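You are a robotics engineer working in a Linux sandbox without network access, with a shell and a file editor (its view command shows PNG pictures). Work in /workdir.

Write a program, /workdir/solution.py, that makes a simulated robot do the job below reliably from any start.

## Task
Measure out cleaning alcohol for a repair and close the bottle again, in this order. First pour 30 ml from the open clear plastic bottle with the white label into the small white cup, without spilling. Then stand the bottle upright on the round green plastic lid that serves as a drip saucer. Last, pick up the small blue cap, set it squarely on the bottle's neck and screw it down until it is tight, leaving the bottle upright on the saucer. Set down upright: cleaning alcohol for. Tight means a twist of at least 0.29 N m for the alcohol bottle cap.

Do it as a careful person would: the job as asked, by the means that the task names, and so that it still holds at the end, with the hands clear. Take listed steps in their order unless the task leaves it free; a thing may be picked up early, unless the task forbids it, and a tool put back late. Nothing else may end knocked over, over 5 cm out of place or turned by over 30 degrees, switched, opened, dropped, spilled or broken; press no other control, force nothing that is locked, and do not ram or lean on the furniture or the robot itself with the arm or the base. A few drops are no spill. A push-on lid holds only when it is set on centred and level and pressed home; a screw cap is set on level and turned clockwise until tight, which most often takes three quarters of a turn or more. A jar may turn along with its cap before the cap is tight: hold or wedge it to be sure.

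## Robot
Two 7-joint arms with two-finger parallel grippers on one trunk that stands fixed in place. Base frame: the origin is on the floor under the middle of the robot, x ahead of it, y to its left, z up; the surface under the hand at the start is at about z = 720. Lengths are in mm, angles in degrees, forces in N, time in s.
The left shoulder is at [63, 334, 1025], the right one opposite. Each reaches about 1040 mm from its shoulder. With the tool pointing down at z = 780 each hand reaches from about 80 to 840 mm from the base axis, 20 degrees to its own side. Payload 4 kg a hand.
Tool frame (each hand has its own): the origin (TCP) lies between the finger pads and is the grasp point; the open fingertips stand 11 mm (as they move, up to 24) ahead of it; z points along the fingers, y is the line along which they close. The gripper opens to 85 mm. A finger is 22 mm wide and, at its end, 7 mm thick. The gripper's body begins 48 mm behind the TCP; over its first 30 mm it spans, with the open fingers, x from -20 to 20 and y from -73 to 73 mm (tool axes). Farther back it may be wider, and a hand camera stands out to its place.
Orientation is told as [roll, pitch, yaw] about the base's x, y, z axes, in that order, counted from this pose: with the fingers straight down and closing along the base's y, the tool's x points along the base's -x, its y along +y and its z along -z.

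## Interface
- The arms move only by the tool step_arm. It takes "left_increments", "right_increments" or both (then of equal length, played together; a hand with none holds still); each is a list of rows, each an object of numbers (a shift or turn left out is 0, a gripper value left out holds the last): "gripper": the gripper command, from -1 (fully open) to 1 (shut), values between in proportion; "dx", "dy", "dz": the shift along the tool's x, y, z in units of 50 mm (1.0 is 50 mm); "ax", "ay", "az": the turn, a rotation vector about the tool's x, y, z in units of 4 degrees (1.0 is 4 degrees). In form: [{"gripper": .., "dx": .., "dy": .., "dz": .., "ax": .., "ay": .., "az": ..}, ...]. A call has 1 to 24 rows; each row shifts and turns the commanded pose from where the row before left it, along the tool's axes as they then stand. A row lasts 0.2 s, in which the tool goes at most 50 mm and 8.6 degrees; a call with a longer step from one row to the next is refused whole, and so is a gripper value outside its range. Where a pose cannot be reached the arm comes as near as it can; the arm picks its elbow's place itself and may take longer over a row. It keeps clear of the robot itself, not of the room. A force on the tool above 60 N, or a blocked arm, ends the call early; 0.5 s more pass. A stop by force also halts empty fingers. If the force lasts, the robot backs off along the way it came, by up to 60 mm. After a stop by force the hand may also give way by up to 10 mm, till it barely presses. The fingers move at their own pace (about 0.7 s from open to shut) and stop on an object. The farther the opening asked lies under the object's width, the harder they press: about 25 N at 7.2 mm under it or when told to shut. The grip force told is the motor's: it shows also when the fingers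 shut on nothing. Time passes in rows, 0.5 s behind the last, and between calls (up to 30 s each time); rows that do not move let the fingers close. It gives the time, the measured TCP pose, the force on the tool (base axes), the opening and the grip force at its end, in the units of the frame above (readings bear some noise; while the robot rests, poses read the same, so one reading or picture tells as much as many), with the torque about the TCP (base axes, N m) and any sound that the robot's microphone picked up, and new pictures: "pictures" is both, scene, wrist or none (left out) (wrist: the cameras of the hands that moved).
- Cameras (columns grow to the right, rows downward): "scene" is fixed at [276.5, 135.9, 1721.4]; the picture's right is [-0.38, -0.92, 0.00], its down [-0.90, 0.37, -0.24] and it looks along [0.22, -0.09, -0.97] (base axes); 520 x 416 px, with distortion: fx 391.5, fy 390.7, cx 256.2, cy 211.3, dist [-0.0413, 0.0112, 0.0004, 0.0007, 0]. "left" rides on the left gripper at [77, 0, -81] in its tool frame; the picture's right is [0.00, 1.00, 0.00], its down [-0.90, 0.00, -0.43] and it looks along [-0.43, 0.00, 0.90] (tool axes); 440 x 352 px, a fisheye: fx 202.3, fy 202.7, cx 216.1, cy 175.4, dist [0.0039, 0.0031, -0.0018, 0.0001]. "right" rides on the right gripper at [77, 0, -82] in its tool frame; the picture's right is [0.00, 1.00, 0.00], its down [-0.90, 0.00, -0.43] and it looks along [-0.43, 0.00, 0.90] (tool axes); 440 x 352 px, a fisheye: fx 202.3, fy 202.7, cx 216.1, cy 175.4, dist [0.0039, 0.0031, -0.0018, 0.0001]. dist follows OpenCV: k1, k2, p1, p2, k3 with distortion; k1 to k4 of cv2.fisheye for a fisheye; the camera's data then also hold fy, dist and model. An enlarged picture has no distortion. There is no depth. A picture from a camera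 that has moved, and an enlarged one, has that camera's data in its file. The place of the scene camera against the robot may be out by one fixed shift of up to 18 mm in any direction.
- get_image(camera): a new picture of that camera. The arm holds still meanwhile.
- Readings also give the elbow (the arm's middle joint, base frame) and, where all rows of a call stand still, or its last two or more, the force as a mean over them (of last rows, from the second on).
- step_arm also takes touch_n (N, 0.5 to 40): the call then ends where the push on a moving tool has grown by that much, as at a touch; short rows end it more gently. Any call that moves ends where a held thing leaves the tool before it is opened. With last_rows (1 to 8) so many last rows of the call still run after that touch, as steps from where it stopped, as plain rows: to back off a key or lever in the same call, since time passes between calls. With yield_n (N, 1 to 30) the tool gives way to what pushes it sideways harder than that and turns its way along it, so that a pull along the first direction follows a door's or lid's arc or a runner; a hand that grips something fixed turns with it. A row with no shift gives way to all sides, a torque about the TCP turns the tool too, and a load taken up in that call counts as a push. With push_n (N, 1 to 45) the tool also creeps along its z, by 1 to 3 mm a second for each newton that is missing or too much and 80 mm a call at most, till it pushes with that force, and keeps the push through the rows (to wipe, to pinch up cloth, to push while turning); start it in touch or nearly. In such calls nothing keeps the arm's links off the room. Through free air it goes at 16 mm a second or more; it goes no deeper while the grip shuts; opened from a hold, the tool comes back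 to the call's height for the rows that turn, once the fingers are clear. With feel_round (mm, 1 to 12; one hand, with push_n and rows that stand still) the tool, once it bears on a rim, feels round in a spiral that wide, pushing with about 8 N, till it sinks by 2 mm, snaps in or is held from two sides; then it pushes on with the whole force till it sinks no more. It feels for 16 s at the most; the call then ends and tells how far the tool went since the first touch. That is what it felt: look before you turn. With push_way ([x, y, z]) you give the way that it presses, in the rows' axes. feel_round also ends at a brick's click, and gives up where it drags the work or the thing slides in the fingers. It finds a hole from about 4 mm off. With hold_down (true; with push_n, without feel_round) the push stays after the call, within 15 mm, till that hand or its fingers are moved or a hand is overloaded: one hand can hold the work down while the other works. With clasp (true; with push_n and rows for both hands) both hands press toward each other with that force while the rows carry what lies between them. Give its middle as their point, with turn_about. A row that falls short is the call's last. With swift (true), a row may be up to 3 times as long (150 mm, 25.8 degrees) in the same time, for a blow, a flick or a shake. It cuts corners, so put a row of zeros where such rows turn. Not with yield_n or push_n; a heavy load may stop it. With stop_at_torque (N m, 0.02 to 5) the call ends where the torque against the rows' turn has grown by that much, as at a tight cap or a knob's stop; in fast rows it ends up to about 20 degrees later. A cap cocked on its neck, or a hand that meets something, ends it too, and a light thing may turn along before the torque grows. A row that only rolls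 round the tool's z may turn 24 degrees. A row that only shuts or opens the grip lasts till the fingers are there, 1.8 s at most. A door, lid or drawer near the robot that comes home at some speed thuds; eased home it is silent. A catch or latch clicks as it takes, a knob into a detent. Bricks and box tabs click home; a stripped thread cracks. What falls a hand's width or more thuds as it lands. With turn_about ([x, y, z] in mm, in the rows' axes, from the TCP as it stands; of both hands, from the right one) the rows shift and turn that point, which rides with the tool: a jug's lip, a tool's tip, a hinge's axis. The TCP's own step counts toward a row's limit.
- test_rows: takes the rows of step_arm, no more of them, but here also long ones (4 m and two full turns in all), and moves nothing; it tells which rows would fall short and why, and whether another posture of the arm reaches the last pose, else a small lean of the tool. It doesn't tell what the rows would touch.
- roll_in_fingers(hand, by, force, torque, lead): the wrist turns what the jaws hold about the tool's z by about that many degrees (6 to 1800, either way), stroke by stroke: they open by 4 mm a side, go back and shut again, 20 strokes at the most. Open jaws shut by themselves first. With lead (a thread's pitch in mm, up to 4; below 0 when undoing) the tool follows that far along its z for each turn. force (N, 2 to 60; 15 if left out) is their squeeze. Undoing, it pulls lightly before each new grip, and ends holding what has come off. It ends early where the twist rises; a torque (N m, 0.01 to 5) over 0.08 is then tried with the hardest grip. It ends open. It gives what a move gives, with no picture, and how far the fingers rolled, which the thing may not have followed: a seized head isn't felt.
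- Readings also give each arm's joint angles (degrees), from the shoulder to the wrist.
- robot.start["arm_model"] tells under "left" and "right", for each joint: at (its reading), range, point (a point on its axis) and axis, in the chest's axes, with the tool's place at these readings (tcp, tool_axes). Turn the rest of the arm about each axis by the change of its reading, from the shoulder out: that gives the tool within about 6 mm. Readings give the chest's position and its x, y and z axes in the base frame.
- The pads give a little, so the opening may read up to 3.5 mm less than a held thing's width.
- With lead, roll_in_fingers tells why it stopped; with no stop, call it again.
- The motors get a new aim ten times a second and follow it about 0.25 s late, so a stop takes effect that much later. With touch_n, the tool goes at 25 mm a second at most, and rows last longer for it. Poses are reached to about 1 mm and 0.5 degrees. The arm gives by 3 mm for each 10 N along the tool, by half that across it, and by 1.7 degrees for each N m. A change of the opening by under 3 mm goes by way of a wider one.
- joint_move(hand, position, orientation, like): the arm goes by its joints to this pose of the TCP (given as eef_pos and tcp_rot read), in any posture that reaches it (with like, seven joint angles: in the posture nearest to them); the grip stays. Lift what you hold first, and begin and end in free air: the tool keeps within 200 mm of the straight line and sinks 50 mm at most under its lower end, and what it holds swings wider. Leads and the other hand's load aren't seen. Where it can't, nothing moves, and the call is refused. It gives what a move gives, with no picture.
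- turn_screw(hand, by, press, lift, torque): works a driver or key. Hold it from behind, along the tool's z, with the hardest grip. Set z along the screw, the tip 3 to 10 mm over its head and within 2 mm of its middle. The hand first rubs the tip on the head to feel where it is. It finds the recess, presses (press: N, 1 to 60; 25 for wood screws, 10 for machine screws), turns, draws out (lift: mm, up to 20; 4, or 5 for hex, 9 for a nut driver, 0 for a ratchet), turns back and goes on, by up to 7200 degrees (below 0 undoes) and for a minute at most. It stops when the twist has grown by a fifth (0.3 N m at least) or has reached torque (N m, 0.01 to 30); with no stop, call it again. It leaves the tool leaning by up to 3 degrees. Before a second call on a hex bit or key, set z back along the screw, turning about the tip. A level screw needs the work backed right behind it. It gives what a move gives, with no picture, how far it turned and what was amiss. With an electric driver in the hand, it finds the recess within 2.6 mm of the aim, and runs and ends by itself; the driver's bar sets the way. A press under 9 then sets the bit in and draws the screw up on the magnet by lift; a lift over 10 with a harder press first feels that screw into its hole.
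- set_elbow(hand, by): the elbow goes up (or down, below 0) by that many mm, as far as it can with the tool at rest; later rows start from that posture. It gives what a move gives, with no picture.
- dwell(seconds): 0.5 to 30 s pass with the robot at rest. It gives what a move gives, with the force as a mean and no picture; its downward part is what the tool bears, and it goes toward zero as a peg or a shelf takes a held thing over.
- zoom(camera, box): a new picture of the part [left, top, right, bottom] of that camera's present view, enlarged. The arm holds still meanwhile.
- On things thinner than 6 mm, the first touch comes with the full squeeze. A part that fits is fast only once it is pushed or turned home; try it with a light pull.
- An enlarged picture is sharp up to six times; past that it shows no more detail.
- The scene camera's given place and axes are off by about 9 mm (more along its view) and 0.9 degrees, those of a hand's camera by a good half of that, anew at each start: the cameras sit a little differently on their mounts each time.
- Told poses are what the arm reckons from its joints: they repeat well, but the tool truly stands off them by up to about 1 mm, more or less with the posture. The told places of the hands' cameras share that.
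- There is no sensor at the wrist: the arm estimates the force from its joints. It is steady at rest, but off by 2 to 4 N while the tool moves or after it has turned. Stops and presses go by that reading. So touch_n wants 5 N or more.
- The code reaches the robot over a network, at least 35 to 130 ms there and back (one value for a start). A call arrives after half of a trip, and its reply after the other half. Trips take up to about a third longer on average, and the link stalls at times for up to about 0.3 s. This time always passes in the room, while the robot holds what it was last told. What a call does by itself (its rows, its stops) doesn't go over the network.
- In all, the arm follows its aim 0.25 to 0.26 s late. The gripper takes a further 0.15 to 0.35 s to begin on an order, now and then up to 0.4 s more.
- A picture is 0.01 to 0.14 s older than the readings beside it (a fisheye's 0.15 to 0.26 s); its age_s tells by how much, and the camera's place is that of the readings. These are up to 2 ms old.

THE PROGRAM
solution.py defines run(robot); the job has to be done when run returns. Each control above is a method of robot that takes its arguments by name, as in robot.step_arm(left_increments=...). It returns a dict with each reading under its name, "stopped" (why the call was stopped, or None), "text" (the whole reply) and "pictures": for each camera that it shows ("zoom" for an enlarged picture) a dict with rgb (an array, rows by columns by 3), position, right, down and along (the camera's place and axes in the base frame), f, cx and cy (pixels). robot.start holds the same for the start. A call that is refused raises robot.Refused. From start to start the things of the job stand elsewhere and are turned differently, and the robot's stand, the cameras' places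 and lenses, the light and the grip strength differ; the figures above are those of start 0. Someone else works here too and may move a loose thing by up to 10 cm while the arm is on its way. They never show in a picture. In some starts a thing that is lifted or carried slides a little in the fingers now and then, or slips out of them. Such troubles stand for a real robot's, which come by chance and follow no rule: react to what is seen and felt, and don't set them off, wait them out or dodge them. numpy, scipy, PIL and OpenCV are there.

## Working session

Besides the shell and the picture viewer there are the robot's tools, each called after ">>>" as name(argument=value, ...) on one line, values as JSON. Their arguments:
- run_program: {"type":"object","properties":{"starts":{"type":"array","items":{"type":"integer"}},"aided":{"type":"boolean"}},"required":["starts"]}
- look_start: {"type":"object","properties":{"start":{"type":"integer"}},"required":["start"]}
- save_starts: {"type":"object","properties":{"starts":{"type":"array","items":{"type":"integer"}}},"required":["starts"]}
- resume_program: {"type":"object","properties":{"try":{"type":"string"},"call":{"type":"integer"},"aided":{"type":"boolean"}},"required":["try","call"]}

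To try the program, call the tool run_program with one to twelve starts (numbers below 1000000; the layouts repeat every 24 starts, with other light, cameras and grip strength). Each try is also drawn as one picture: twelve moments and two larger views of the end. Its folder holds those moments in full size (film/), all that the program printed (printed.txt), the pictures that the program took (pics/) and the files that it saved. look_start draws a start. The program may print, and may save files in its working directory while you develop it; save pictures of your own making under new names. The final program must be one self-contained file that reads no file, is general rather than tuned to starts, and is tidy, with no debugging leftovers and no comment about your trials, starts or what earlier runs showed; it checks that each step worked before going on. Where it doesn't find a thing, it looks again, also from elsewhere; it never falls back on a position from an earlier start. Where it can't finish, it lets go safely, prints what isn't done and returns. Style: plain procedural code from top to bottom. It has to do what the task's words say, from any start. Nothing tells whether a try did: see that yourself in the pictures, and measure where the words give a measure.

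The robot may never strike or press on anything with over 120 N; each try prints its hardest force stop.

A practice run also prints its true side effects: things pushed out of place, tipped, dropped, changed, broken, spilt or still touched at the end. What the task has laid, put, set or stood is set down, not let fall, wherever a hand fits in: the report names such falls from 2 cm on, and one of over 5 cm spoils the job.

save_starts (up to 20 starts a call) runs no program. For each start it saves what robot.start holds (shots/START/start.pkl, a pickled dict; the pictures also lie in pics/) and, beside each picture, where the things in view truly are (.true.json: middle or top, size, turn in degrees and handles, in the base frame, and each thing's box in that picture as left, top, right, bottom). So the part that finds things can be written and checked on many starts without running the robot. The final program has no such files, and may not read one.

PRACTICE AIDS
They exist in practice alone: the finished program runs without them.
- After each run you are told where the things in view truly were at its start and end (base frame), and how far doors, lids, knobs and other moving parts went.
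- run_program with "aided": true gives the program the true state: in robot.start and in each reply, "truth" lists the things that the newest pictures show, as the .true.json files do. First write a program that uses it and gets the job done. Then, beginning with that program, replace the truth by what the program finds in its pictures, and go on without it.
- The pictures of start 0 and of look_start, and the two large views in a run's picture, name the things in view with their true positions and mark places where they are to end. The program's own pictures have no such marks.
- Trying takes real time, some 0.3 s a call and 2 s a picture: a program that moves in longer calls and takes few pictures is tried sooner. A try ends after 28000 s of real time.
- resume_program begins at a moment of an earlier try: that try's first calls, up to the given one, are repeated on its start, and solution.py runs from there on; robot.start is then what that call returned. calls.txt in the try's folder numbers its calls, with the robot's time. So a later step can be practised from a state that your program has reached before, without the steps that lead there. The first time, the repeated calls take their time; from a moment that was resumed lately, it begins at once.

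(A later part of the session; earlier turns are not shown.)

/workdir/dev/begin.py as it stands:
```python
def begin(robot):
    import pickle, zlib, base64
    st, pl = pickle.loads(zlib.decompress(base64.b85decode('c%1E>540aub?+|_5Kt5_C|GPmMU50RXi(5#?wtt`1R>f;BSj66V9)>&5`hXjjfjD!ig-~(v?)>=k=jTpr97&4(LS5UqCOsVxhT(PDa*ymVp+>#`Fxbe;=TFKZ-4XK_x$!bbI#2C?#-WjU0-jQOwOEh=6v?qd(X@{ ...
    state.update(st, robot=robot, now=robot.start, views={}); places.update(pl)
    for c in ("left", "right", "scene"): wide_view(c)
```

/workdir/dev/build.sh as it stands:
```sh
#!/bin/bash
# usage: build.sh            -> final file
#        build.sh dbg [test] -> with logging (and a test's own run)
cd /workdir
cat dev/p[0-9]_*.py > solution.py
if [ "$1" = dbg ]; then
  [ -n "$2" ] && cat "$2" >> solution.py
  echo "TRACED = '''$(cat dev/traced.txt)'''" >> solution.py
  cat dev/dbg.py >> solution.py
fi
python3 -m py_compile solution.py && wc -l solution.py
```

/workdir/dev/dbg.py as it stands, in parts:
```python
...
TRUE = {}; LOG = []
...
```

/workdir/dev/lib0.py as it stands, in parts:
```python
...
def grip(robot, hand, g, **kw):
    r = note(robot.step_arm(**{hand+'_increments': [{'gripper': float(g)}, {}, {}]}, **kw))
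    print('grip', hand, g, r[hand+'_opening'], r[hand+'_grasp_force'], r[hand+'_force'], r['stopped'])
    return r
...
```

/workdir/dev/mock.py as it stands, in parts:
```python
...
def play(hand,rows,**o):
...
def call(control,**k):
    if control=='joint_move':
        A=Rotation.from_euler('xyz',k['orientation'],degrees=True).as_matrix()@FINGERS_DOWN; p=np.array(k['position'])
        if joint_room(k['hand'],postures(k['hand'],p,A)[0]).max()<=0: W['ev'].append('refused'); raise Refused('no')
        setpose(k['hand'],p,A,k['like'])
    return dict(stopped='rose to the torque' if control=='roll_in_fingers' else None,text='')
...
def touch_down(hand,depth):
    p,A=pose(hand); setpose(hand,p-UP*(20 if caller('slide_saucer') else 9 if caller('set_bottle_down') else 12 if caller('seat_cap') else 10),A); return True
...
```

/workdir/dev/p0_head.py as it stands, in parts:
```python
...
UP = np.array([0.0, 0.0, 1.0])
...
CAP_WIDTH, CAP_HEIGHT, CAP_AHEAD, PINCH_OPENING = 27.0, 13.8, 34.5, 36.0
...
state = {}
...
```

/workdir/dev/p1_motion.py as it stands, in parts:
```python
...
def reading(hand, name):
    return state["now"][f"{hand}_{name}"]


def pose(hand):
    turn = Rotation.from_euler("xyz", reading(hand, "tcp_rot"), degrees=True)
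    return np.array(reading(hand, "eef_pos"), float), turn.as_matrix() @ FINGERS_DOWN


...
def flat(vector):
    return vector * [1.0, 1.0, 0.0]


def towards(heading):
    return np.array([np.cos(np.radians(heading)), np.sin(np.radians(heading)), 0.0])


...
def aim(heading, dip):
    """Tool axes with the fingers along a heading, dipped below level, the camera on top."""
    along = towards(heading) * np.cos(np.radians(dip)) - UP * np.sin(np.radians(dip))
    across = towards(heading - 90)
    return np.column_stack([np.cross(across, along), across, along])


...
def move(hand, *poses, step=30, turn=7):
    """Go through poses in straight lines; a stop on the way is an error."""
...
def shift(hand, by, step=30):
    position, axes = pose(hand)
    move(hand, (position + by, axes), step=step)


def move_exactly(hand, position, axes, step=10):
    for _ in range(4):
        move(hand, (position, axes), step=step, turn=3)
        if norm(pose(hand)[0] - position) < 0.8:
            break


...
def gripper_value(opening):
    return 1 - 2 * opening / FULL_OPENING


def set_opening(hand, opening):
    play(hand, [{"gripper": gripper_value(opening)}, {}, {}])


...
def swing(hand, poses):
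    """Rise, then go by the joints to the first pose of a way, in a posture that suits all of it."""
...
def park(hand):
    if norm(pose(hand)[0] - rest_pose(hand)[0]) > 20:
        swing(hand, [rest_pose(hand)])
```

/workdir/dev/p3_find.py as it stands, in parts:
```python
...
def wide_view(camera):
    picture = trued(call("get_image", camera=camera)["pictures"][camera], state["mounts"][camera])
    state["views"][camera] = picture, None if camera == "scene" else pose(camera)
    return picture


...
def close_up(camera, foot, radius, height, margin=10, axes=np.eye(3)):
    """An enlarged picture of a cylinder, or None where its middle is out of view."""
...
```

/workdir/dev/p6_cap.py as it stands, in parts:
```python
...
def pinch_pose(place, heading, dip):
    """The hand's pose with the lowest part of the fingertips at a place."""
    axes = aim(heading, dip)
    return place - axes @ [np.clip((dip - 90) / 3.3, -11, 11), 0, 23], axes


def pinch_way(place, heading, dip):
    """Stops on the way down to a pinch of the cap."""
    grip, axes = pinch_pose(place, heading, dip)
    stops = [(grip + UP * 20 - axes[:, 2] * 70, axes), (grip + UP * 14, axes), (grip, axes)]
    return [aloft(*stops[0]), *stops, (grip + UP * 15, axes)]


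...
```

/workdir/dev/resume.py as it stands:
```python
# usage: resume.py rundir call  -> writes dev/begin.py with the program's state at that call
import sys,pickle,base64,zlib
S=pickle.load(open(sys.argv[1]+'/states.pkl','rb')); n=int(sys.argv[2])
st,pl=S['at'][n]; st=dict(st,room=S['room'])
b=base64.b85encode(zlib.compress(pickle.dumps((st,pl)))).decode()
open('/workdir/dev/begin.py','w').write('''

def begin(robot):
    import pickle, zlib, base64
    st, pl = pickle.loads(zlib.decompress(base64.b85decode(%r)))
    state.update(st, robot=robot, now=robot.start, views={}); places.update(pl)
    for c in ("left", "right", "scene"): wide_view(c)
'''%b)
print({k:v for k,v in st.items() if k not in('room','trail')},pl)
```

View /workdir/runs/030_start11/film.png

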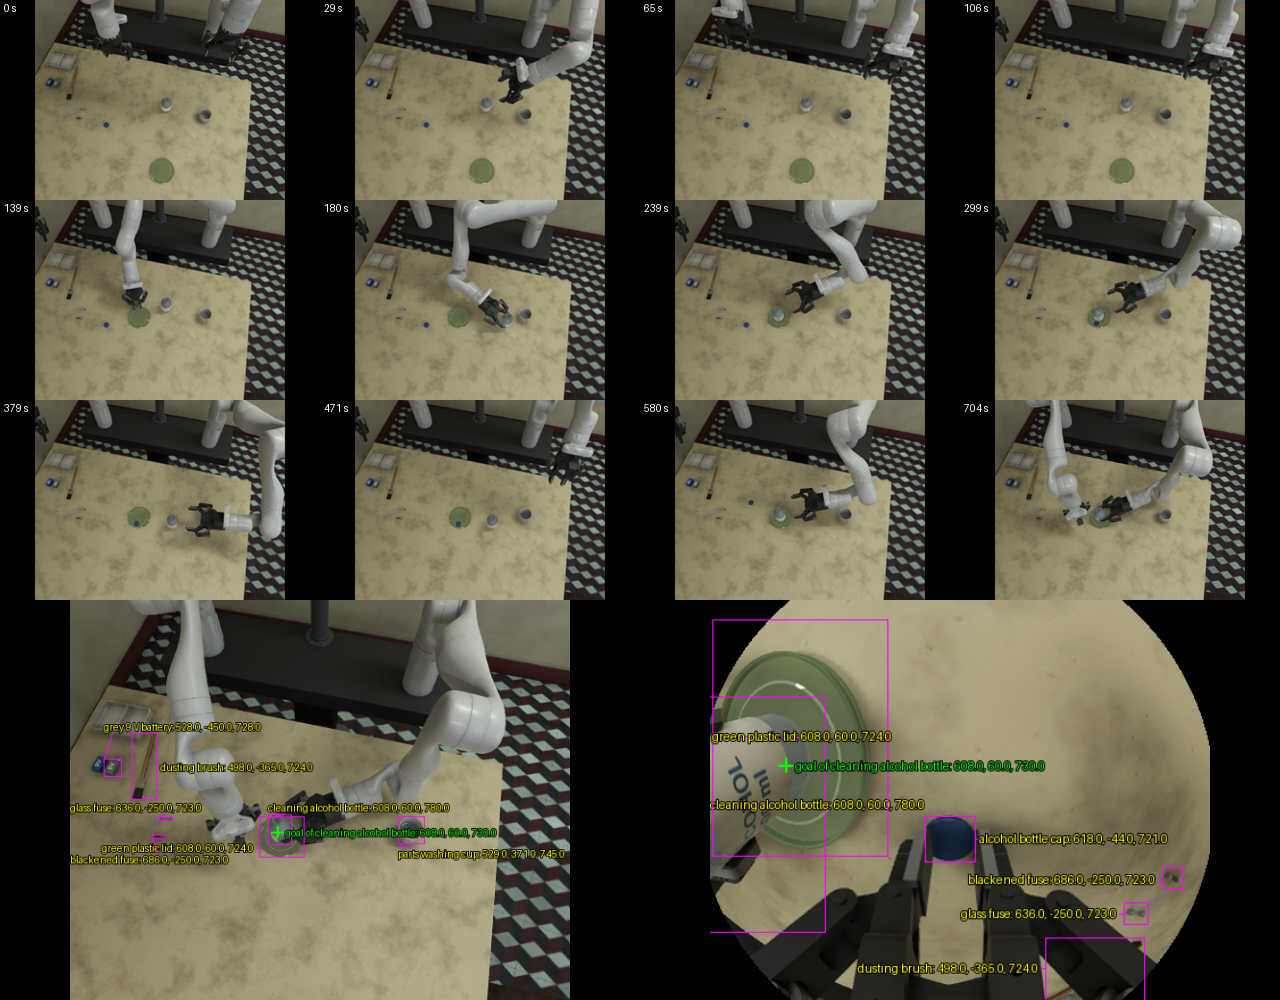

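```bash
cd /workdir; for d in 026_start0 026_start1 028_start6 028_start11 028_start9; do echo $d; grep " held " runs/$d/log.txt | awk -F'slid ' '{print substr($1,1,12) $2}' | python3 -c "
import sys,re
for l in sys.stdin:
    m=re.findall(r'\[([^\]]*)\]',l); v=[float(x) for x in m[1].split()] if len(m)>1 else [0]
    if max(map(abs,v))>2: print('  ',m[0],v)
"; done; tail -22 runs/030_start11/log.txt | cut -c1-150 | grep -v ucap
python3 dev/resume.py runs/030_start11 285
cat > /tmp/x.py <<'E'


def run(robot):
    begin(robot)
    call("get_image", camera="scene")
    def cap():
        call("get_image", camera="right"); return TRUE["cap"].copy()
    goal = np.array([560., -120, 720])
    swing("left", [(goal - towards(-70) * 110 + UP * 200, aim(-70, 8))]); 
    set_opening("right", 36)
    c = TRUE["cap"].copy(); H = 110
    w = pinch_way(c, 20, 90); swing("right", w); move("right", *w[1:3])
    for k, (under, push) in enumerate([(2, 7), (4, 7), (4, 7), (4, 7), (2, 7), (2, 7), (2, 7), (1, 7), (1, 7), (8, 7), (8, 7), (4, 14), (4, 14), (2, 14), (2, 14), (4, 0), (4, 0), (2, 0), (2, 0)]):
        try:
            c = cap(); grip, axes = pinch_pose(c, 20, 90)
            move_exactly("right", grip + UP * 10, axes); touch_down("right", 17)
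            z0 = pose("right")[0][2] - grip[2]
            play("right", [{}] * 5 + [{"gripper": gripper_value(CAP_WIDTH - under)}] + [{}] * 6, **({"push_n": push} if push else {}))
            a = (round(z0, 1), round(pose("right")[0][2] - grip[2], 1), reading("right", "opening"), reading("right", "grasp_force"), reading("right", "force"))
            stage = "lift"; shift("right", UP * 15, step=4)
            b = (reading("right", "opening"), reading("right", "grasp_force"))
            stage = "low"; move("right", pinch_pose(goal + [0, 30 * (k % 2), 15], 20, 90), step=10)
            stage = "up"; shift("right", UP * 40, step=20); call("dwell", seconds=4)
            stage = "down"; d = (reading("right", "opening"), reading("right", "grasp_force")); shift("right", -UP * 50, step=10)
            print(under, push, *a, b, d)
        except RuntimeError as e:
            print(under, push, *a, "LOST", stage, str(e)[:18])
        set_opening("right", 36); move("right", (flat(pose("right")[0]) + UP * 770, axes))
E
cat dev/begin.py /tmp/x.py | grep -v 'swing("left", \[(goal' > /tmp/t.py; dev/build.sh dbg /tmp/t.py
```

```text
026_start0
026_start1
   125 175s [1.8, 0.2, -17.3]
028_start6
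028_start11
   199 222s [0.5, -0.1, -3.2]
028_start9
   140 186s [-1.0, -1.1, -3.4]
[298 675s]   fit bottle 0.65 [608.7  59.1 721.7] d=204 from guess [-0.4  0.4] ERR [ 0.7 -0.9 -1.3]
[301 676s]   fit bottle 0.64 [607.5  57.9 720.4] d=163 from guess [-1.2 -1.2] ERR [-0.5 -2.1 -2.6]
[303 678s]   fit bottle 0.62 [608.1  59.2 721.4] d=163 from guess [0.6 1.3] ERR [ 0.1 -0.8 -1.6]
[305 679s]   fit bottle 0.62 [608.1  59.2 721.5] d=163 from guess [0. 0.] ERR [ 0.1 -0.8 -1.5]
[309 684s] >> pick_up_cap
[309 684s] >> come_near right cap 2
[309 684s] >> set_out right cap
[314 688s]   fit cap 0.99 [620.3 -45.8 720.8] d=195 from guess [-2.5  4.9] ERR [0.3 1.2 0.8]
[316 690s]   fit cap 0.99 [619.1 -46.2 719.3] d=196 from guess [-1.2 -0.4] ERR [-0.9  0.8 -0.7]
[318 691s]   fit cap 0.99 [619.  -46.3 719.5] d=196 from guess [-0.  -0.1] ERR [-1.   0.7 -0.5]
[321 693s]   fit cap 0.98 [620.3 -45.9 719.8] d=128 from guess [1.3 0.4] ERR [ 0.3  1.1 -0.2]
[323 695s]   fit cap 0.98 [619.3 -46.1 719.3] d=128 from guess [-0.9 -0.2] ERR [-0.7  0.9 -0.7]
[329 700s] stopped: step_arm stopped in row 12 (right hand): the force on the tool changed by as much as was asked; the commanded pose now 
[329 700s] touch [0.5 0.3 0.1]
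[330 703s] pinched [2.  0.6 0.8] 27.5 19.1
[332 704s] stopped: step_arm stopped in row 4 (right hand): the held thing left the tool; the commanded pose is now the measured one
[332 704s] END {'bottle': array([608.,  60., 723.]), 'bottle_': (10.0, 0), 'cup': array([529., 371., 720.]), 'cup_': (24.0, 0), 'saucer': array([608.,
{'grip': None, 'home': array([832.65916592, 221.83512359, 720.        ]), 'upturned': np.False_, 'capped': np.False_, 'tight': False, 'mounts': {'scene': array([0., 0., 0., 0., 0., 0.]), 'left': array([ 8.4007878 ,  0.39185209, -2.60568342,  0.43594652,  0.07241399,
        0.30753072]), 'right': array([ 1.34215391,  0.53787582, 12.56370807, -0.0396347 , -0.24777298,
       -0.11486218])}, 'doubts': {'scene': 8.0, 'left': 1.5, 'right': 1.5}, 'retry': 3} {'bottle': array([608.13637159,  59.53009311, 723.        ]), 'cup': array([528.89000169, 369.6092058 , 720.        ]), 'cap': array([622.78588263, -50.71262885, 720.        ]), 'saucer': array([608.10474681,  59.02516716, 720.        ])}
1590 solution.py
```

>>> resume_program(try="030_start11", call=285, aided=true)

```text
start 11: the program ran to its end; ended at 819 s after 408 calls; force stops 0; side effects: dish was pushed out of place; picture: runs/031_start11/film.png
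truly, at the start (base frame, mm): cleaning alcohol bottle middle [527.0, 172.0, 777.0], turned -117.0 degrees; parts washing cup middle [529.0, 371.0, 745.0], turned 24.0 degrees; green plastic lid middle [833.0, 223.0, 724.0], turned -102.0 degrees; alcohol bottle cap middle [686.0, -100.0, 721.0], turned 90.0 degrees; glass fuse middle [636.0, -250.0, 723.0], turned 100.0 degrees; blackened fuse middle [686.0, -250.0, 723.0], turned 100.0 degrees; dusting brush middle [498.0, -365.0, 724.0], turned 10.0 degrees
truly, at the end (base frame, mm): cleaning alcohol bottle middle [492.0, 152.0, 780.0], turned 128.0 degrees; parts washing cup middle [529.0, 371.0, 745.0], turned 24.0 degrees; green plastic lid middle [515.0, 140.0, 724.0], turned -118.0 degrees; glass fuse middle [636.0, -250.0, 723.0], turned 100.0 degrees; blackened fuse middle [686.0, -250.0, 723.0], turned 100.0 degrees; dusting brush middle [498.0, -365.0, 724.0], turned 10.0 degrees; alcohol bottle cap middle [550.0, 126.0, 724.0], turned 169.0 degrees; grey 9 V battery middle [528.0, -450.0, 728.0], turned -180.0 degrees; blue 9 V battery middle [528.0, -490.0, 728.0], turned -180.0 degrees; sorting tray middle [380.0, -490.0, 731.0], turned 90.0 degrees
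truly, parts that move: spares drawer slides from 0 (shut) to 280 (open) mm: 0 at the start, 0 to 0 on the way, 0 at the end; tool drawer slides from 0 (shut) to 280 (open) mm: 0 at the start, 0 to 0 on the way, 0 at the end
2 7 8.6 8.4 25.2 0.0 [-1.0, -0.2, 6.5] (25.2, 0.0) (25.2, 0.1)
4 7 2.6 3.5 24.1 2.1 [-0.4, 1.6, 7.2] (23.1, 0.0) (23.1, 0.1)
4 7 2.5 3.3 23.5 1.3 [-3.1, 0.9, 7.2] (23.5, 0.1) (23.5, 0.1)
4 7 2.5 3.5 24.5 3.4 [-3.0, 1.1, 7.1] (23.5, 0.1) (23.5, 0.0)
2 7 2.5 3.5 25.5 3.2 [0.8, 2.5, 7.3] (24.8, 0.1) (24.8, 0.1)
2 7 2.7 3.0 25.2 0.7 [-0.9, 0.8, 6.5] (25.2, 0.0) (24.8, 0.1)
2 7 6.0 6.0 25.5 1.1 [0.3, -1.5, 6.2] (25.2, 0.1) (25.2, 0.1)
1 7 5.6 6.2 26.9 1.4 [0.8, -0.6, 7.0] (26.5, 0.1) (26.5, 0.0)
1 7 5.6 6.1 26.5 1.7 [0.8, -2.5, 6.0] (25.8, 0.1) (25.8, 0.2)
8 7 5.8 6.6 19.0 1.1 [2.3, -0.6, 7.0] (19.0, 0.0) (19.0, 0.1)
8 7 5.9 6.7 19.7 0.5 [0.0, 0.1, 6.6] (19.0, 0.0) (19.0, 0.0)
4 14 5.5 6.0 23.5 2.3 [-1.2, -3.4, 13.8] (22.8, 0.1) (22.8, 0.2)
4 14 6.0 6.2 23.1 2.3 [-2.1, -5.2, 14.4] (22.8, 0.0) (22.8, 0.1)
2 14 5.8 5.8 25.8 2.7 [-1.2, -1.9, 15.3] (25.5, 0.0) (25.5, 0.1)
2 14 5.7 6.0 25.8 2.9 [0.7, -4.2, 13.9] (25.2, 0.0) (25.2, 0.0)
4 0 5.9 6.8 23.1 0.4 [0.6, -1.5, 0.3] (23.1, 0.1) (23.1, 0.1)
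4 0 5.8 6.7 23.1 0.4 [1.3, -0.1, 1.6] (23.1, 0.1) (23.1, 0.0)
2 0 5.9 6.5 25.2 0.3 [0.2, -0.2, 2.7] (25.2, 0.1) (25.2, 0.1)
2 0 5.7 6.5 25.2 0.0 [0.3, -0.6, 1.5] (25.2, 0.1) (25.2, 0.1)
```

```bash
cd /workdir; cat > /tmp/t.py <<'E'


def run(robot):
    cameras = ("scene", "left", "right")
    state.update(robot=robot, now=robot.start, views={}, grip=None, home=None, trail=[], upturned=False, capped=False, tight=False, retry=0,
                 mounts=dict.fromkeys(cameras, np.zeros(6)), doubts=dict.fromkeys(cameras, 8.0))
    def cap():
        call("get_image", camera="right"); return TRUE["cap"].copy()
    goal = np.array([600., -120, 720])
    set_opening("right", 36)
    swing("right", [(goal + UP * 250, aim(20, 80))])
    c = cap(); w = pinch_way(c, 20, 90); move("right", *w[1:3])
    for k, (under, push) in enumerate([(4, 7), (4, 7), (4, 7), (4, 7), (2, 7), (2, 7), (2, 7), (8, 7), (8, 7), (4, 14), (4, 14), (2, 14), (2, 14), (4, 0), (4, 0), (4, 7), (4, 7)]):
        try:
            c = cap(); grip, axes = pinch_pose(c, 20, 90)
            move("right", (grip + UP * 25, axes)); move_exactly("right", grip + UP * 10, axes); touch_down("right", 17)
            z0 = pose("right")[0][2] - grip[2]
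            play("right", [{}] * 5 + [{"gripper": gripper_value(CAP_WIDTH - under)}] + [{}] * 6, **({"push_n": push} if push else {}))
            a = (round(z0, 1), round(pose("right")[0][2] - grip[2], 1), reading("right", "opening"), reading("right", "grasp_force"), reading("right", "force"))
            stage = "lift"; shift("right", UP * 15, step=4)
            b = (reading("right", "opening"), reading("right", "grasp_force"))
            stage = "low"; move("right", pinch_pose(goal + [0, 30 * (k % 2), 15], 20, 90), step=10)
            stage = "up"; shift("right", UP * 40, step=20); call("dwell", seconds=4)
            stage = "down"; d = (reading("right", "opening"), reading("right", "grasp_force")); shift("right", -UP * 50, step=10)
            print(under, push, *a, b, d)
        except RuntimeError as e:
            print(under, push, *a, "LOST", stage, str(e)[:18])
        set_opening("right", 36); move("right", (flat(pose("right")[0]) + UP * 790, axes))
E
dev/build.sh dbg /tmp/t.py; head -5 runs/031_start11/log.txt | cut -c1-200
```

```text
1584 solution.py
[19 326s] stopped: step_arm stopped in row 5 (right hand): the force on the tool changed by as much as was asked; the commanded pose now l
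[37 350s] stopped: step_arm stopped in row 12 (right hand): the force on the tool changed by as much as was asked; the commanded pose now 
[57 374s] stopped: step_arm stopped in row 12 (right hand): the force on the tool changed by as much as was asked; the commanded pose now 
[77 398s] stopped: step_arm stopped in row 12 (right hand): the force on the tool changed by as much as was asked; the commanded pose now 
[99 423s] stopped: step_arm stopped in row 11 (right hand): the force on the tool changed by as much as was asked; the commanded pose now 
```

>>> run_program(starts=[11,1], aided=true)

```text
start 11: the program ran to its end; ended at 345 s after 344 calls; force stops 0; side effects: none; picture: runs/032_start11/film.png
truly, at the start (base frame, mm): cleaning alcohol bottle middle [527.0, 172.0, 777.0], turned -117.0 degrees; parts washing cup middle [529.0, 371.0, 745.0], turned 24.0 degrees; green plastic lid middle [833.0, 223.0, 724.0], turned -102.0 degrees; alcohol bottle cap middle [686.0, -100.0, 721.0], turned 90.0 degrees; glass fuse middle [636.0, -250.0, 723.0], turned 100.0 degrees; blackened fuse middle [686.0, -250.0, 723.0], turned 100.0 degrees; dusting brush middle [498.0, -365.0, 724.0], turned 10.0 degrees
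truly, at the end (base frame, mm): cleaning alcohol bottle middle [527.0, 172.0, 777.0], turned -117.0 degrees; parts washing cup middle [529.0, 371.0, 745.0], turned 24.0 degrees; green plastic lid middle [833.0, 223.0, 724.0], turned -102.0 degrees; alcohol bottle cap middle [600.0, -120.0, 721.0], turned 81.0 degrees; glass fuse middle [636.0, -250.0, 723.0], turned 100.0 degrees; blackened fuse middle [686.0, -250.0, 723.0], turned 100.0 degrees; dusting brush middle [498.0, -365.0, 724.0], turned 10.0 degrees; grey 9 V battery middle [528.0, -450.0, 728.0], turned -180.0 degrees; tool drawer middle [406.0, -290.0, 556.0], slid to 0.0 (shut 0.0, open 280.0); blue 9 V battery middle [528.0, -490.0, 728.0], turned -180.0 degrees; sorting tray middle [380.0, -490.0, 731.0], turned 90.0 degrees
truly, parts that move: tool drawer slides from 0 (shut) to 280 (open) mm: 0 at the start, 0 to 0 on the way, 0 at the end; spares drawer slides from 0 (shut) to 280 (open) mm: 0 at the start, 0 to 0 on the way, 0 at the end
4 7 -0.1 0.8 27.9 20.3 [-2.9, -2.0, 6.9] (27.9, 21.1) (27.5, 20.5)
4 7 -0.1 0.6 27.5 17.8 [-1.3, 0.2, 6.6] (27.5, 17.6) (27.5, 17.3)
4 7 -0.1 0.7 27.5 17.0 [0.6, -0.4, 5.3] (27.5, 16.9) (27.5, 17.5)
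4 7 -0.1 0.5 27.5 18.6 [-1.8, 0.2, 6.8] (27.5, 18.8) (27.5, 19.3)
2 7 0.0 0.8 27.5 8.0 [0.0, -0.4, 6.0] (27.5, 8.6) (27.5, 7.6)
2 7 -0.1 0.9 27.5 6.7 [-0.5, -0.2, 6.7] (27.5, 6.8) (27.5, 7.3)
2 7 -0.3 0.5 27.5 10.1 [-1.5, -0.9, 7.0] (27.5, 10.1) (27.5, 9.7)
8 7 0.3 0.7 27.5 35.3 [-2.0, 0.3, 7.6] (27.5, 36.0) (27.5, 35.7)
8 7 -0.1 0.8 27.2 35.7 [-2.2, -0.5, 7.4] LOST lift stopped in row 3 (
4 14 0.0 0.6 27.5 18.7 [-4.7, -0.9, 14.1] LOST lift stopped in row 4 (
4 14 -0.2 0.5 27.5 20.3 [-4.4, -0.4, 13.8] LOST lift stopped in row 4 (
2 14 -0.2 0.6 27.5 11.0 [-3.1, 0.5, 14.6] (27.5, 11.0) (27.5, 10.6)
2 14 0.0 0.7 27.5 11.0 [-2.5, -2.9, 13.3] (27.5, 11.3) (27.5, 11.3)
4 0 -0.1 0.8 27.5 17.3 [1.4, -0.5, 2.5] (27.5, 17.2) (27.5, 17.7)
4 0 -0.3 0.6 27.5 17.6 [0.4, 0.3, 0.4] LOST lift stopped in row 4 (
4 7 -0.2 0.8 27.5 17.6 [-0.6, -0.9, 7.3] LOST lift stopped in row 4 (
4 7 0.0 0.8 27.5 19.5 [-1.3, -0.6, 7.2] (27.5, 19.1) (27.5, 19.8)

start 1: the program ran to its end; ended at 382 s after 369 calls; force stops 0; side effects: none; picture: runs/032_start1/film.png
truly, at the start (base frame, mm): cleaning alcohol bottle middle [549.0, -128.0, 777.0], turned 138.0 degrees; parts washing cup middle [787.0, 231.0, 745.0], turned -5.0 degrees; green plastic lid middle [772.0, 88.0, 724.0], turned -125.0 degrees; glass fuse middle [601.0, -300.0, 723.0], turned 100.0 degrees; alcohol bottle cap middle [651.0, -150.0, 721.0], turned 90.0 degrees
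truly, at the end (base frame, mm): cleaning alcohol bottle middle [552.0, -127.0, 777.0], turned 139.0 degrees; parts washing cup middle [787.0, 231.0, 745.0], turned -5.0 degrees; green plastic lid middle [772.0, 88.0, 724.0], turned -125.0 degrees; alcohol bottle cap middle [600.0, -120.0, 721.0], turned 89.0 degrees; glass fuse middle [601.0, -300.0, 723.0], turned 100.0 degrees; blackened fuse middle [651.0, -300.0, 723.0], turned 100.0 degrees; dusting brush middle [548.0, -415.0, 724.0], turned 10.0 degrees; tool drawer middle [456.0, -340.0, 556.0], slid to 0.0 (shut 0.0, open 280.0); grey 9 V battery middle [578.0, -500.0, 728.0], turned -180.0 degrees; blue 9 V battery middle [578.0, -540.0, 728.0], turned -180.0 degrees; spares drawer middle [456.0, 220.0, 556.0], slid to 0.0 (shut 0.0, open 280.0)
truly, parts that move: tool drawer slides from 0 (shut) to 280 (open) mm: 0 at the start, 0 to 0 on the way, 0 at the end; spares drawer slides from 0 (shut) to 280 (open) mm: 0 at the start, 0 to 0 on the way, 0 at the end
4 7 -0.3 0.2 28.0 11.2 [1.1, -1.2, 5.9] (28.0, 11.6) (28.0, 11.0)
4 7 8.0 7.8 22.8 0.1 [-1.3, -2.0, 7.0] (22.8, 0.0) (22.8, 0.1)
4 7 8.2 7.9 22.8 0.0 [0.1, -2.8, 6.5] (22.8, 0.0) (22.8, 0.0)
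4 7 8.1 7.9 22.8 0.0 [0.1, -0.1, 6.8] (22.8, 0.0) (22.8, 0.1)
2 7 8.4 8.2 24.8 0.1 [-0.8, 1.0, 7.0] (24.8, 0.1) (24.8, 0.0)
2 7 8.3 8.0 24.8 0.0 [1.2, 0.6, 7.4] (24.8, 0.1) (24.8, 0.1)
2 7 8.1 7.9 24.8 0.0 [0.2, -1.1, 7.0] (24.8, 0.0) (24.8, 0.1)
8 7 8.2 7.8 18.8 0.1 [-0.9, -1.1, 8.0] (18.8, 0.0) (18.8, 0.0)
8 7 8.4 8.1 18.8 0.0 [0.1, -1.2, 6.7] (18.8, 0.1) (18.8, 0.1)
4 14 8.3 8.3 22.8 0.1 [-2.4, -0.8, 14.3] (22.8, 0.0) (22.8, 0.1)
4 14 8.5 8.0 22.8 0.0 [-1.9, -1.0, 12.5] (22.8, 0.0) (22.8, 0.0)
2 14 8.2 7.7 24.4 0.1 [-1.3, 0.1, 15.2] (24.8, 0.1) (24.8, 0.0)
2 14 7.9 7.6 24.4 0.0 [-1.9, -1.4, 13.0] (24.4, 0.1) (24.4, 0.1)
4 0 8.0 8.1 23.6 0.0 [-0.4, -0.8, -0.9] (23.6, 0.1) (23.6, 0.1)
4 0 8.3 8.4 23.6 0.1 [-0.8, -1.9, -2.5] (23.6, 0.1) (23.6, 0.0)
4 7 8.4 8.2 23.6 0.0 [-0.6, -1.7, 5.5] (23.6, 0.1) (23.6, 0.0)
4 7 7.9 7.7 23.6 0.0 [0.2, -1.5, 7.9] (23.6, 0.0) (23.6, 0.0)
```

```bash
cd /workdir; cat > /tmp/t.py <<'E'


def run(robot):
    cameras = ("scene", "left", "right")
    state.update(robot=robot, now=robot.start, views={}, grip=None, home=None, trail=[], upturned=False, capped=False, tight=False, retry=0,
                 mounts=dict.fromkeys(cameras, np.zeros(6)), doubts=dict.fromkeys(cameras, 8.0))
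    def cap():
        call("get_image", camera="right"); return TRUE["cap"].copy()
    goal = np.array([600., -120, 720]); park("left")
    set_opening("right", 36)
    swing("right", [(goal + UP * 250, aim(20, 80))])
    c = cap(); w = pinch_way(c, 20, 85); move("right", *w[1:3])
    for k, (under, step) in enumerate([(2, 20), (2, 20), (2, 20), (2, 20), (1.5, 20), (1.5, 20), (1.5, 20), (2.5, 20), (2.5, 20), (2.5, 20), (3, 20), (3, 20), (4, 20), (4, 20)]):
        try:
            a = (); stage = "go"; c = cap(); grip, axes = pinch_pose(c, 20, 90)
            move("right", (grip + UP * 25, axes)); move_exactly("right", grip + UP * 10, axes); touch_down("right", 17)
            z0 = pose("right")[0][2] - grip[2]
            if z0 > 3: print("high"); return
            play("right", [{}] * 5 + [{"gripper": gripper_value(CAP_WIDTH - under)}] + [{}] * 6, push_n=7)
            a = (round(z0, 1), round(pose("right")[0][2] - grip[2], 1), reading("right", "opening"), reading("right", "grasp_force"), TRUE["cap_"][1])
            stage = "lift"; shift("right", UP * 15, step=4)
            stage = "high"; move("right", pinch_pose(goal + [0, 0, 15], 20, 90), pinch_pose(goal + [0, 0, 160], 20, 90), pinch_pose(goal + [-100, -60, 160], 60, 90), step=step)
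            stage = "wait"; call("dwell", seconds=4); d = (reading("right", "opening"), reading("right", "grasp_force"))
            stage = "down"; move("right", pinch_pose(goal + [0, 40, 3], 20, 90), step=step)
            print(under, *a, d)
        except RuntimeError as e:
            print(under, *a, "LOST", stage, str(e)[:18], pose("right")[0].round())
        set_opening("right", 36); move("right", (flat(pose("right")[0]) + UP * 850, axes))
E
dev/build.sh dbg /tmp/t.py
```

```text
1584 solution.py
```

>>> run_program(starts=[11,0,22,2], aided=true)

```text
start 11: the program ran to its end; ended at 248 s after 228 calls; force stops 0; side effects: none; picture: runs/033_start11/film.png
truly, at the start (base frame, mm): cleaning alcohol bottle middle [527.0, 172.0, 777.0], turned -117.0 degrees; parts washing cup middle [529.0, 371.0, 745.0], turned 24.0 degrees; green plastic lid middle [833.0, 223.0, 724.0], turned -102.0 degrees; alcohol bottle cap middle [686.0, -100.0, 721.0], turned 90.0 degrees; glass fuse middle [636.0, -250.0, 723.0], turned 100.0 degrees; blackened fuse middle [686.0, -250.0, 723.0], turned 100.0 degrees; dusting brush middle [498.0, -365.0, 724.0], turned 10.0 degrees
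truly, at the end (base frame, mm): cleaning alcohol bottle middle [527.0, 172.0, 777.0], turned -117.0 degrees; parts washing cup middle [529.0, 371.0, 745.0], turned 24.0 degrees; green plastic lid middle [833.0, 223.0, 724.0], turned -102.0 degrees; alcohol bottle cap middle [601.0, -126.0, 721.0], turned 85.0 degrees; glass fuse middle [636.0, -250.0, 723.0], turned 100.0 degrees; blackened fuse middle [686.0, -250.0, 723.0], turned 100.0 degrees; dusting brush middle [498.0, -365.0, 724.0], turned 10.0 degrees; grey 9 V battery middle [528.0, -450.0, 728.0], turned -180.0 degrees; tool drawer middle [406.0, -290.0, 556.0], slid to 0.0 (shut 0.0, open 280.0); blue 9 V battery middle [528.0, -490.0, 728.0], turned -180.0 degrees; sorting tray middle [380.0, -490.0, 731.0], turned 90.0 degrees
truly, parts that move: tool drawer slides from 0 (shut) to 280 (open) mm: 0 at the start, 0 to 0 on the way, 0 at the end; spares drawer slides from 0 (shut) to 280 (open) mm: 0 at the start, 0 to 0 on the way, 0 at the end
2 -0.1 0.7 27.5 9.2 0 LOST high stopped in row 12  [ 600. -121.  862.]
2 0.0 0.7 27.5 9.9 1 (27.5, 9.9)
2 0.0 0.8 27.2 7.0 0 LOST lift stopped in row 4 ( [599. -79. 749.]
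2 -0.1 0.9 27.2 9.6 1 LOST lift stopped in row 4 ( [599. -80. 747.]
1.5 -0.2 0.8 27.2 6.7 0 LOST lift stopped in row 4 ( [599. -81. 750.]
1.5 -0.1 0.5 27.5 9.2 2 LOST lift stopped in row 4 ( [598. -82. 749.]
1.5 -0.2 0.8 27.2 6.4 1 (27.2, 6.5)
2.5 -0.4 0.7 27.2 10.8 0 LOST lift stopped in row 4 ( [599. -79. 749.]
2.5 0.0 0.7 27.2 12.3 0 LOST lift stopped in row 4 ( [598. -81. 747.]
2.5 -0.2 0.7 27.2 8.9 1 LOST lift stopped in row 4 ( [599. -82. 749.]
3 -0.1 2.3 26.5 9.9 4 LOST lift stopped in row 3 ( [600. -83. 747.]
3 0.1 0.6 27.2 13.5 2 LOST lift stopped in row 4 ( [599. -87. 748.]
4 -0.2 0.6 27.5 17.2 1 LOST high stopped in row 15  [ 554. -149.  902.]
4 -0.3 1.1 26.9 16.3 179 LOST high stopped in row 18  [ 537. -160.  903.]

start 0: the program ran to its end; ended at 336 s after 279 calls; force stops 0; side effects: none; picture: runs/033_start0/film.png
truly, at the start (base frame, mm): cleaning alcohol bottle middle [400.0, 193.0, 777.0], turned 6.0 degrees; parts washing cup middle [651.0, 241.0, 745.0], turned -153.0 degrees; green plastic lid middle [748.0, 26.0, 724.0], turned 176.0 degrees; alcohol bottle cap middle [550.0, -105.0, 721.0], turned 90.0 degrees; blackened fuse middle [550.0, -255.0, 723.0], turned 100.0 degrees; glass fuse middle [500.0, -255.0, 723.0], turned 100.0 degrees; dusting brush middle [548.0, -415.0, 724.0], turned 10.0 degrees
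truly, at the end (base frame, mm): cleaning alcohol bottle middle [400.0, 193.0, 777.0], turned 6.0 degrees; parts washing cup middle [651.0, 241.0, 745.0], turned -153.0 degrees; green plastic lid middle [748.0, 26.0, 724.0], turned 176.0 degrees; alcohol bottle cap middle [601.0, -119.0, 721.0], turned -41.0 degrees; blackened fuse middle [550.0, -255.0, 723.0], turned 100.0 degrees; glass fuse middle [500.0, -255.0, 723.0], turned 100.0 degrees; dusting brush middle [548.0, -415.0, 724.0], turned 10.0 degrees; tool drawer middle [456.0, -340.0, 556.0], slid to 0.0 (shut 0.0, open 280.0); grey 9 V battery middle [578.0, -500.0, 728.0], turned -180.0 degrees; blue 9 V battery middle [578.0, -540.0, 728.0], turned -180.0 degrees
truly, parts that move: tool drawer slides from 0 (shut) to 280 (open) mm: 0 at the start, 0 to 0 on the way, 0 at the end; spares drawer slides from 0 (shut) to 280 (open) mm: 0 at the start, 0 to 0 on the way, 0 at the end
2 0.1 0.8 27.9 7.0 1 LOST high stopped in row 17  [ 499. -179.  902.]
2 0.2 0.5 27.6 7.1 180 LOST high stopped in row 9 ( [ 601. -120.  834.]
2 0.1 0.7 27.6 7.5 180 (27.6, 7.1)
2 0.1 0.9 27.6 6.2 180 (27.6, 5.2)
1.5 0.1 0.9 27.6 4.5 180 (27.2, 4.3)
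1.5 0.1 0.9 27.6 6.8 180 (27.6, 6.2)
1.5 -0.3 1.0 27.6 6.5 180 (27.6, 6.8)
2.5 0.2 0.8 27.6 6.7 180 (27.6, 6.9)
2.5 0.2 0.9 27.6 9.1 180 (26.8, 7.1)
2.5 0.2 0.8 27.6 8.7 178 (27.6, 9.3)
3 -0.1 1.1 27.6 9.5 179 LOST high stopped in row 8 ( [ 601. -120.  835.]
3 0.2 0.8 27.6 9.3 180 LOST down stopped in row 10  [ 572. -106.  786.]
4 0.0 1.0 27.2 11.4 0 LOST lift stopped in row 4 ( [ 532. -148.  748.]
4 -0.1 1.0 26.8 11.8 0 LOST high stopped in row 15  [ 579. -133.  902.]

start 22: the program ran to its end; ended at 331 s after 252 calls; force stops 0; side effects: none; picture: runs/033_start22/film.png
truly, at the start (base frame, mm): cleaning alcohol bottle middle [642.0, 168.0, 777.0], turned -27.0 degrees; parts washing cup middle [543.0, 280.0, 745.0], turned -114.0 degrees; green plastic lid middle [861.0, 19.0, 724.0], turned -7.0 degrees; dusting brush middle [548.0, -365.0, 724.0], turned 10.0 degrees; alcohol bottle cap middle [723.0, -100.0, 721.0], turned 90.0 degrees
truly, at the end (base frame, mm): cleaning alcohol bottle middle [642.0, 168.0, 777.0], turned -27.0 degrees; parts washing cup middle [543.0, 280.0, 745.0], turned -114.0 degrees; green plastic lid middle [861.0, 19.0, 724.0], turned -7.0 degrees; alcohol bottle cap middle [502.0, -175.0, 721.0], turned -172.0 degrees; glass fuse middle [673.0, -250.0, 723.0], turned 100.0 degrees; dusting brush middle [548.0, -365.0, 724.0], turned 10.0 degrees; blackened fuse middle [723.0, -250.0, 723.0], turned 100.0 degrees; grey 9 V battery middle [578.0, -450.0, 728.0], turned -180.0 degrees; tool drawer middle [456.0, -290.0, 556.0], slid to 0.0 (shut 0.0, open 280.0); sorting tray middle [430.0, -490.0, 731.0], turned 90.0 degrees; blue 9 V battery middle [578.0, -490.0, 728.0], turned -180.0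 degrees
truly, parts that move: tool drawer slides from 0 (shut) to 280 (open) mm: 0 at the start, 0 to 0 on the way, 0 at the end; spares drawer slides from 0 (shut) to 280 (open) mm: 0 at the start, 0 to 0 on the way, 0 at the end
2 0.1 0.8 28.0 10.9 0 LOST high stopped in row 21  [ 536. -159.  903.]
2 0.1 1.1 27.6 14.1 180 (27.6, 14.1)
2 0.3 0.8 27.6 9.3 179 (27.6, 9.3)
2 0.1 1.0 27.6 11.0 180 (27.6, 10.4)
1.5 0.1 0.9 27.6 8.9 180 LOST high stopped in row 10  [ 602. -119.  865.]
1.5 0.3 0.9 27.6 8.7 180 (27.6, 8.6)
1.5 0.2 0.8 27.6 5.2 180 LOST high stopped in row 8 ( [ 602. -120.  844.]
2.5 -0.1 0.8 27.6 11.6 180 (27.6, 12.0)
2.5 0.2 1.0 27.6 12.2 180 LOST high stopped in row 8 ( [ 602. -120.  829.]
2.5 0.2 1.1 27.6 11.4 180 LOST high stopped in row 15  [ 521. -167.  903.]
3 0.1 1.0 27.6 13.5 180 (27.2, 12.3)
3 0.3 1.0 27.6 14.6 180 (27.6, 14.4)
4 0.1 0.8 27.6 19.2 180 (27.6, 18.5)
4 0.1 1.0 27.6 21.1 179 LOST high stopped in row 16  [ 500. -180.  903.]

start 2: the program ran to its end; ended at 279 s after 234 calls; force stops 0; side effects: alcohol/cap was dropped, not set down; picture: runs/033_start2/film.png
truly, at the start (base frame, mm): cleaning alcohol bottle middle [488.0, 195.0, 777.0], turned 130.0 degrees; parts washing cup middle [649.0, 183.0, 745.0], turned 58.0 degrees; green plastic lid middle [926.0, 74.0, 724.0], turned 48.0 degrees; glass fuse middle [550.0, -193.0, 723.0], turned 100.0 degrees; alcohol bottle cap middle [600.0, -43.0, 721.0], turned 90.0 degrees; blackened fuse middle [600.0, -193.0, 723.0], turned 100.0 degrees; dusting brush middle [598.0, -365.0, 724.0], turned 10.0 degrees
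truly, at the end (base frame, mm): cleaning alcohol bottle middle [488.0, 195.0, 777.0], turned 130.0 degrees; parts washing cup middle [649.0, 183.0, 745.0], turned 58.0 degrees; green plastic lid middle [926.0, 74.0, 724.0], turned 48.0 degrees; alcohol bottle cap middle [598.0, -86.0, 721.0], turned -10.0 degrees; blackened fuse middle [600.0, -193.0, 723.0], turned 100.0 degrees; glass fuse middle [550.0, -193.0, 723.0], turned 100.0 degrees; dusting brush middle [598.0, -365.0, 724.0], turned 10.0 degrees; tool drawer middle [506.0, -290.0, 556.0], slid to 0.0 (shut 0.0, open 280.0); grey 9 V battery middle [628.0, -450.0, 728.0], turned -180.0 degrees; blue 9 V battery middle [628.0, -490.0, 728.0], turned -180.0 degrees; sorting tray middle [480.0, -490.0, 731.0], turned 90.0 degrees
truly, parts that move: tool drawer slides from 0 (shut) to 280 (open) mm: 0 at the start, 0 to 0 on the way, 0 at the end; spares drawer slides from 0 (shut) to 280 (open) mm: 0 at the start, 0 to 0 on the way, 0 at the end
2 -0.7 0.2 28.0 5.6 0 LOST high stopped in row 17  [ 554. -149.  902.]
2 -0.5 0.1 27.6 7.3 1 LOST lift stopped in row 4 ( [580. -69. 753.]
2 -0.8 0.2 27.6 7.1 2 LOST lift stopped in row 4 ( [579. -71. 749.]
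2 -0.7 0.2 28.0 7.6 7 LOST high stopped in row 5 ( [ 602. -119.  765.]
1.5 -0.6 0.1 27.6 4.9 2 LOST high stopped in row 7 ( [ 602. -120.  840.]
1.5 -0.6 0.1 28.0 4.6 0 (28.0, 3.7)
1.5 -0.5 -0.1 28.0 5.5 0 LOST high stopped in row 15  [ 545. -154.  902.]
2.5 -0.7 0.2 27.6 6.8 2 LOST high stopped in row 1 ( [ 637. -261.  754.]
2.5 -0.8 -0.2 27.6 6.8 1 LOST high stopped in row 11  [ 602. -121.  780.]
2.5 -0.6 0.1 27.6 8.0 0 LOST lift stopped in row 4 ( [ 599. -118.  748.]
3 -0.7 0.2 27.6 9.3 1 LOST high stopped in row 12  [ 586. -128.  902.]
3 -0.6 0.0 27.6 11.1 1 (27.2, 9.0)
4 -0.8 0.3 27.2 10.8 5 LOST lift stopped in row 4 ( [597. -80. 750.]
4 -0.6 0.2 27.2 13.2 0 LOST lift stopped in row 4 ( [596. -83. 747.]
```

```bash
cd /workdir; cat > /tmp/t.py <<'E'


def run(robot):
    from PIL import Image
    cameras = ("scene", "left", "right")
    state.update(robot=robot, now=robot.start, views={}, grip=None, home=None, trail=[], upturned=False, capped=False, tight=False, retry=0,
                 mounts=dict.fromkeys(cameras, np.zeros(6)), doubts=dict.fromkeys(cameras, 8.0))
    def cap():
        call("get_image", camera="right"); return TRUE["cap"].copy()
    S = TRUE["saucer"].copy(); goal = S + [-10, -125, 0]; park("left")
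    swing("left", [(S + [10, 20, 230], aim(-60, 20))]); move("left", (S + [-105, 20, 75], aim(-35, 15))); wide_view("left")
    set_opening("right", 36)
    swing("right", [(goal + UP * 250, aim(0, 80))])
    c = cap(); w = pinch_way(c, 0, 90); move("right", *w[1:3])
    for k, (under, push, R) in enumerate([(2.5, 20, 54), (2.5, 30, 54), (2.5, 30, 54), (2.5, 30, 55), (2.5, 30, 56), (2.5, 30, 53), (2.5, 30, 52), (2.5, 30, 51), (2.5, 30, 57), (2.5, 30, 54)]):
      for again in range(4):
        try:
            a = (); stage = "go"; c = cap(); grip, axes = pinch_pose(c, 0, 90)
            move("right", (grip + UP * 25, axes)); move_exactly("right", grip + UP * 10, axes); touch_down("right", 17)
            z0 = pose("right")[0][2] - grip[2]
            if z0 > 3: print("high", c); return
            play("right", [{}] * 3 + [{"gripper": gripper_value(CAP_WIDTH - under)}] + [{}] * 5, push_n=7)
            zt = pose("right")[0][2]; a = (reading("right", "opening"), reading("right", "grasp_force"), TRUE["cap_"][1])
            stage = "lift"; shift("right", UP * 13, step=4)
            stage = "rim"; rim = TRUE["saucer"] + [0, -R, 0]; move_exactly("right", flat(rim) + UP * (zt + 13), axes)
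            stage = "press"; play("right", [{}] * 8, push_n=push)
            a += ("|", round(pose("right")[0][2] - zt, 1), reading("right", "opening"), reading("right", "grasp_force"), reading("right", "force"))
            stage = "up"; move("right", (flat(rim) + UP * (zt + 16), axes), step=4)
            p = close_up("left", flat(rim) + UP * 725, 16, 20); cap()
            if p: Image.fromarray(p["rgb"]).save("v%d.png" % k)
            a += ("|", reading("right", "opening"), reading("right", "grasp_force"), "depth", round(TRUE["cap"][2] - 720 - (pose("right")[0][2] - zt), 1), "tilt", TRUE["cap_"][1])
            stage = "high"; move("right", pinch_pose(goal + [0, 0, 15], 0, 90), pinch_pose(goal + [0, 0, 160], 0, 90), pinch_pose(goal + [0, -60, 160], 40, 90), step=20)
            stage = "wait"; call("dwell", seconds=4); cap(); d = (reading("right", "opening"), reading("right", "grasp_force"), float(round(TRUE["cap"][2] - 720 - (pose("right")[0][2] - zt), 1)), TRUE["cap_"][1])
            stage = "down"; move("right", pinch_pose(goal + [0, 0, 2], 0, 90), step=20)
            print(R, push, *a, d); ok = True
        except RuntimeError as e:
            print(R, push, *a, "LOST", stage, str(e)[:18], pose("right")[0].round()); ok = stage not in ("lift", "rim")
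        set_opening("right", 36); move("right", (flat(pose("right")[0]) + UP * 830, axes))
        if ok: break
    print(TRUE["saucer"] - S)
E
dev/build.sh dbg /tmp/t.py
```

```text
1596 solution.py
```

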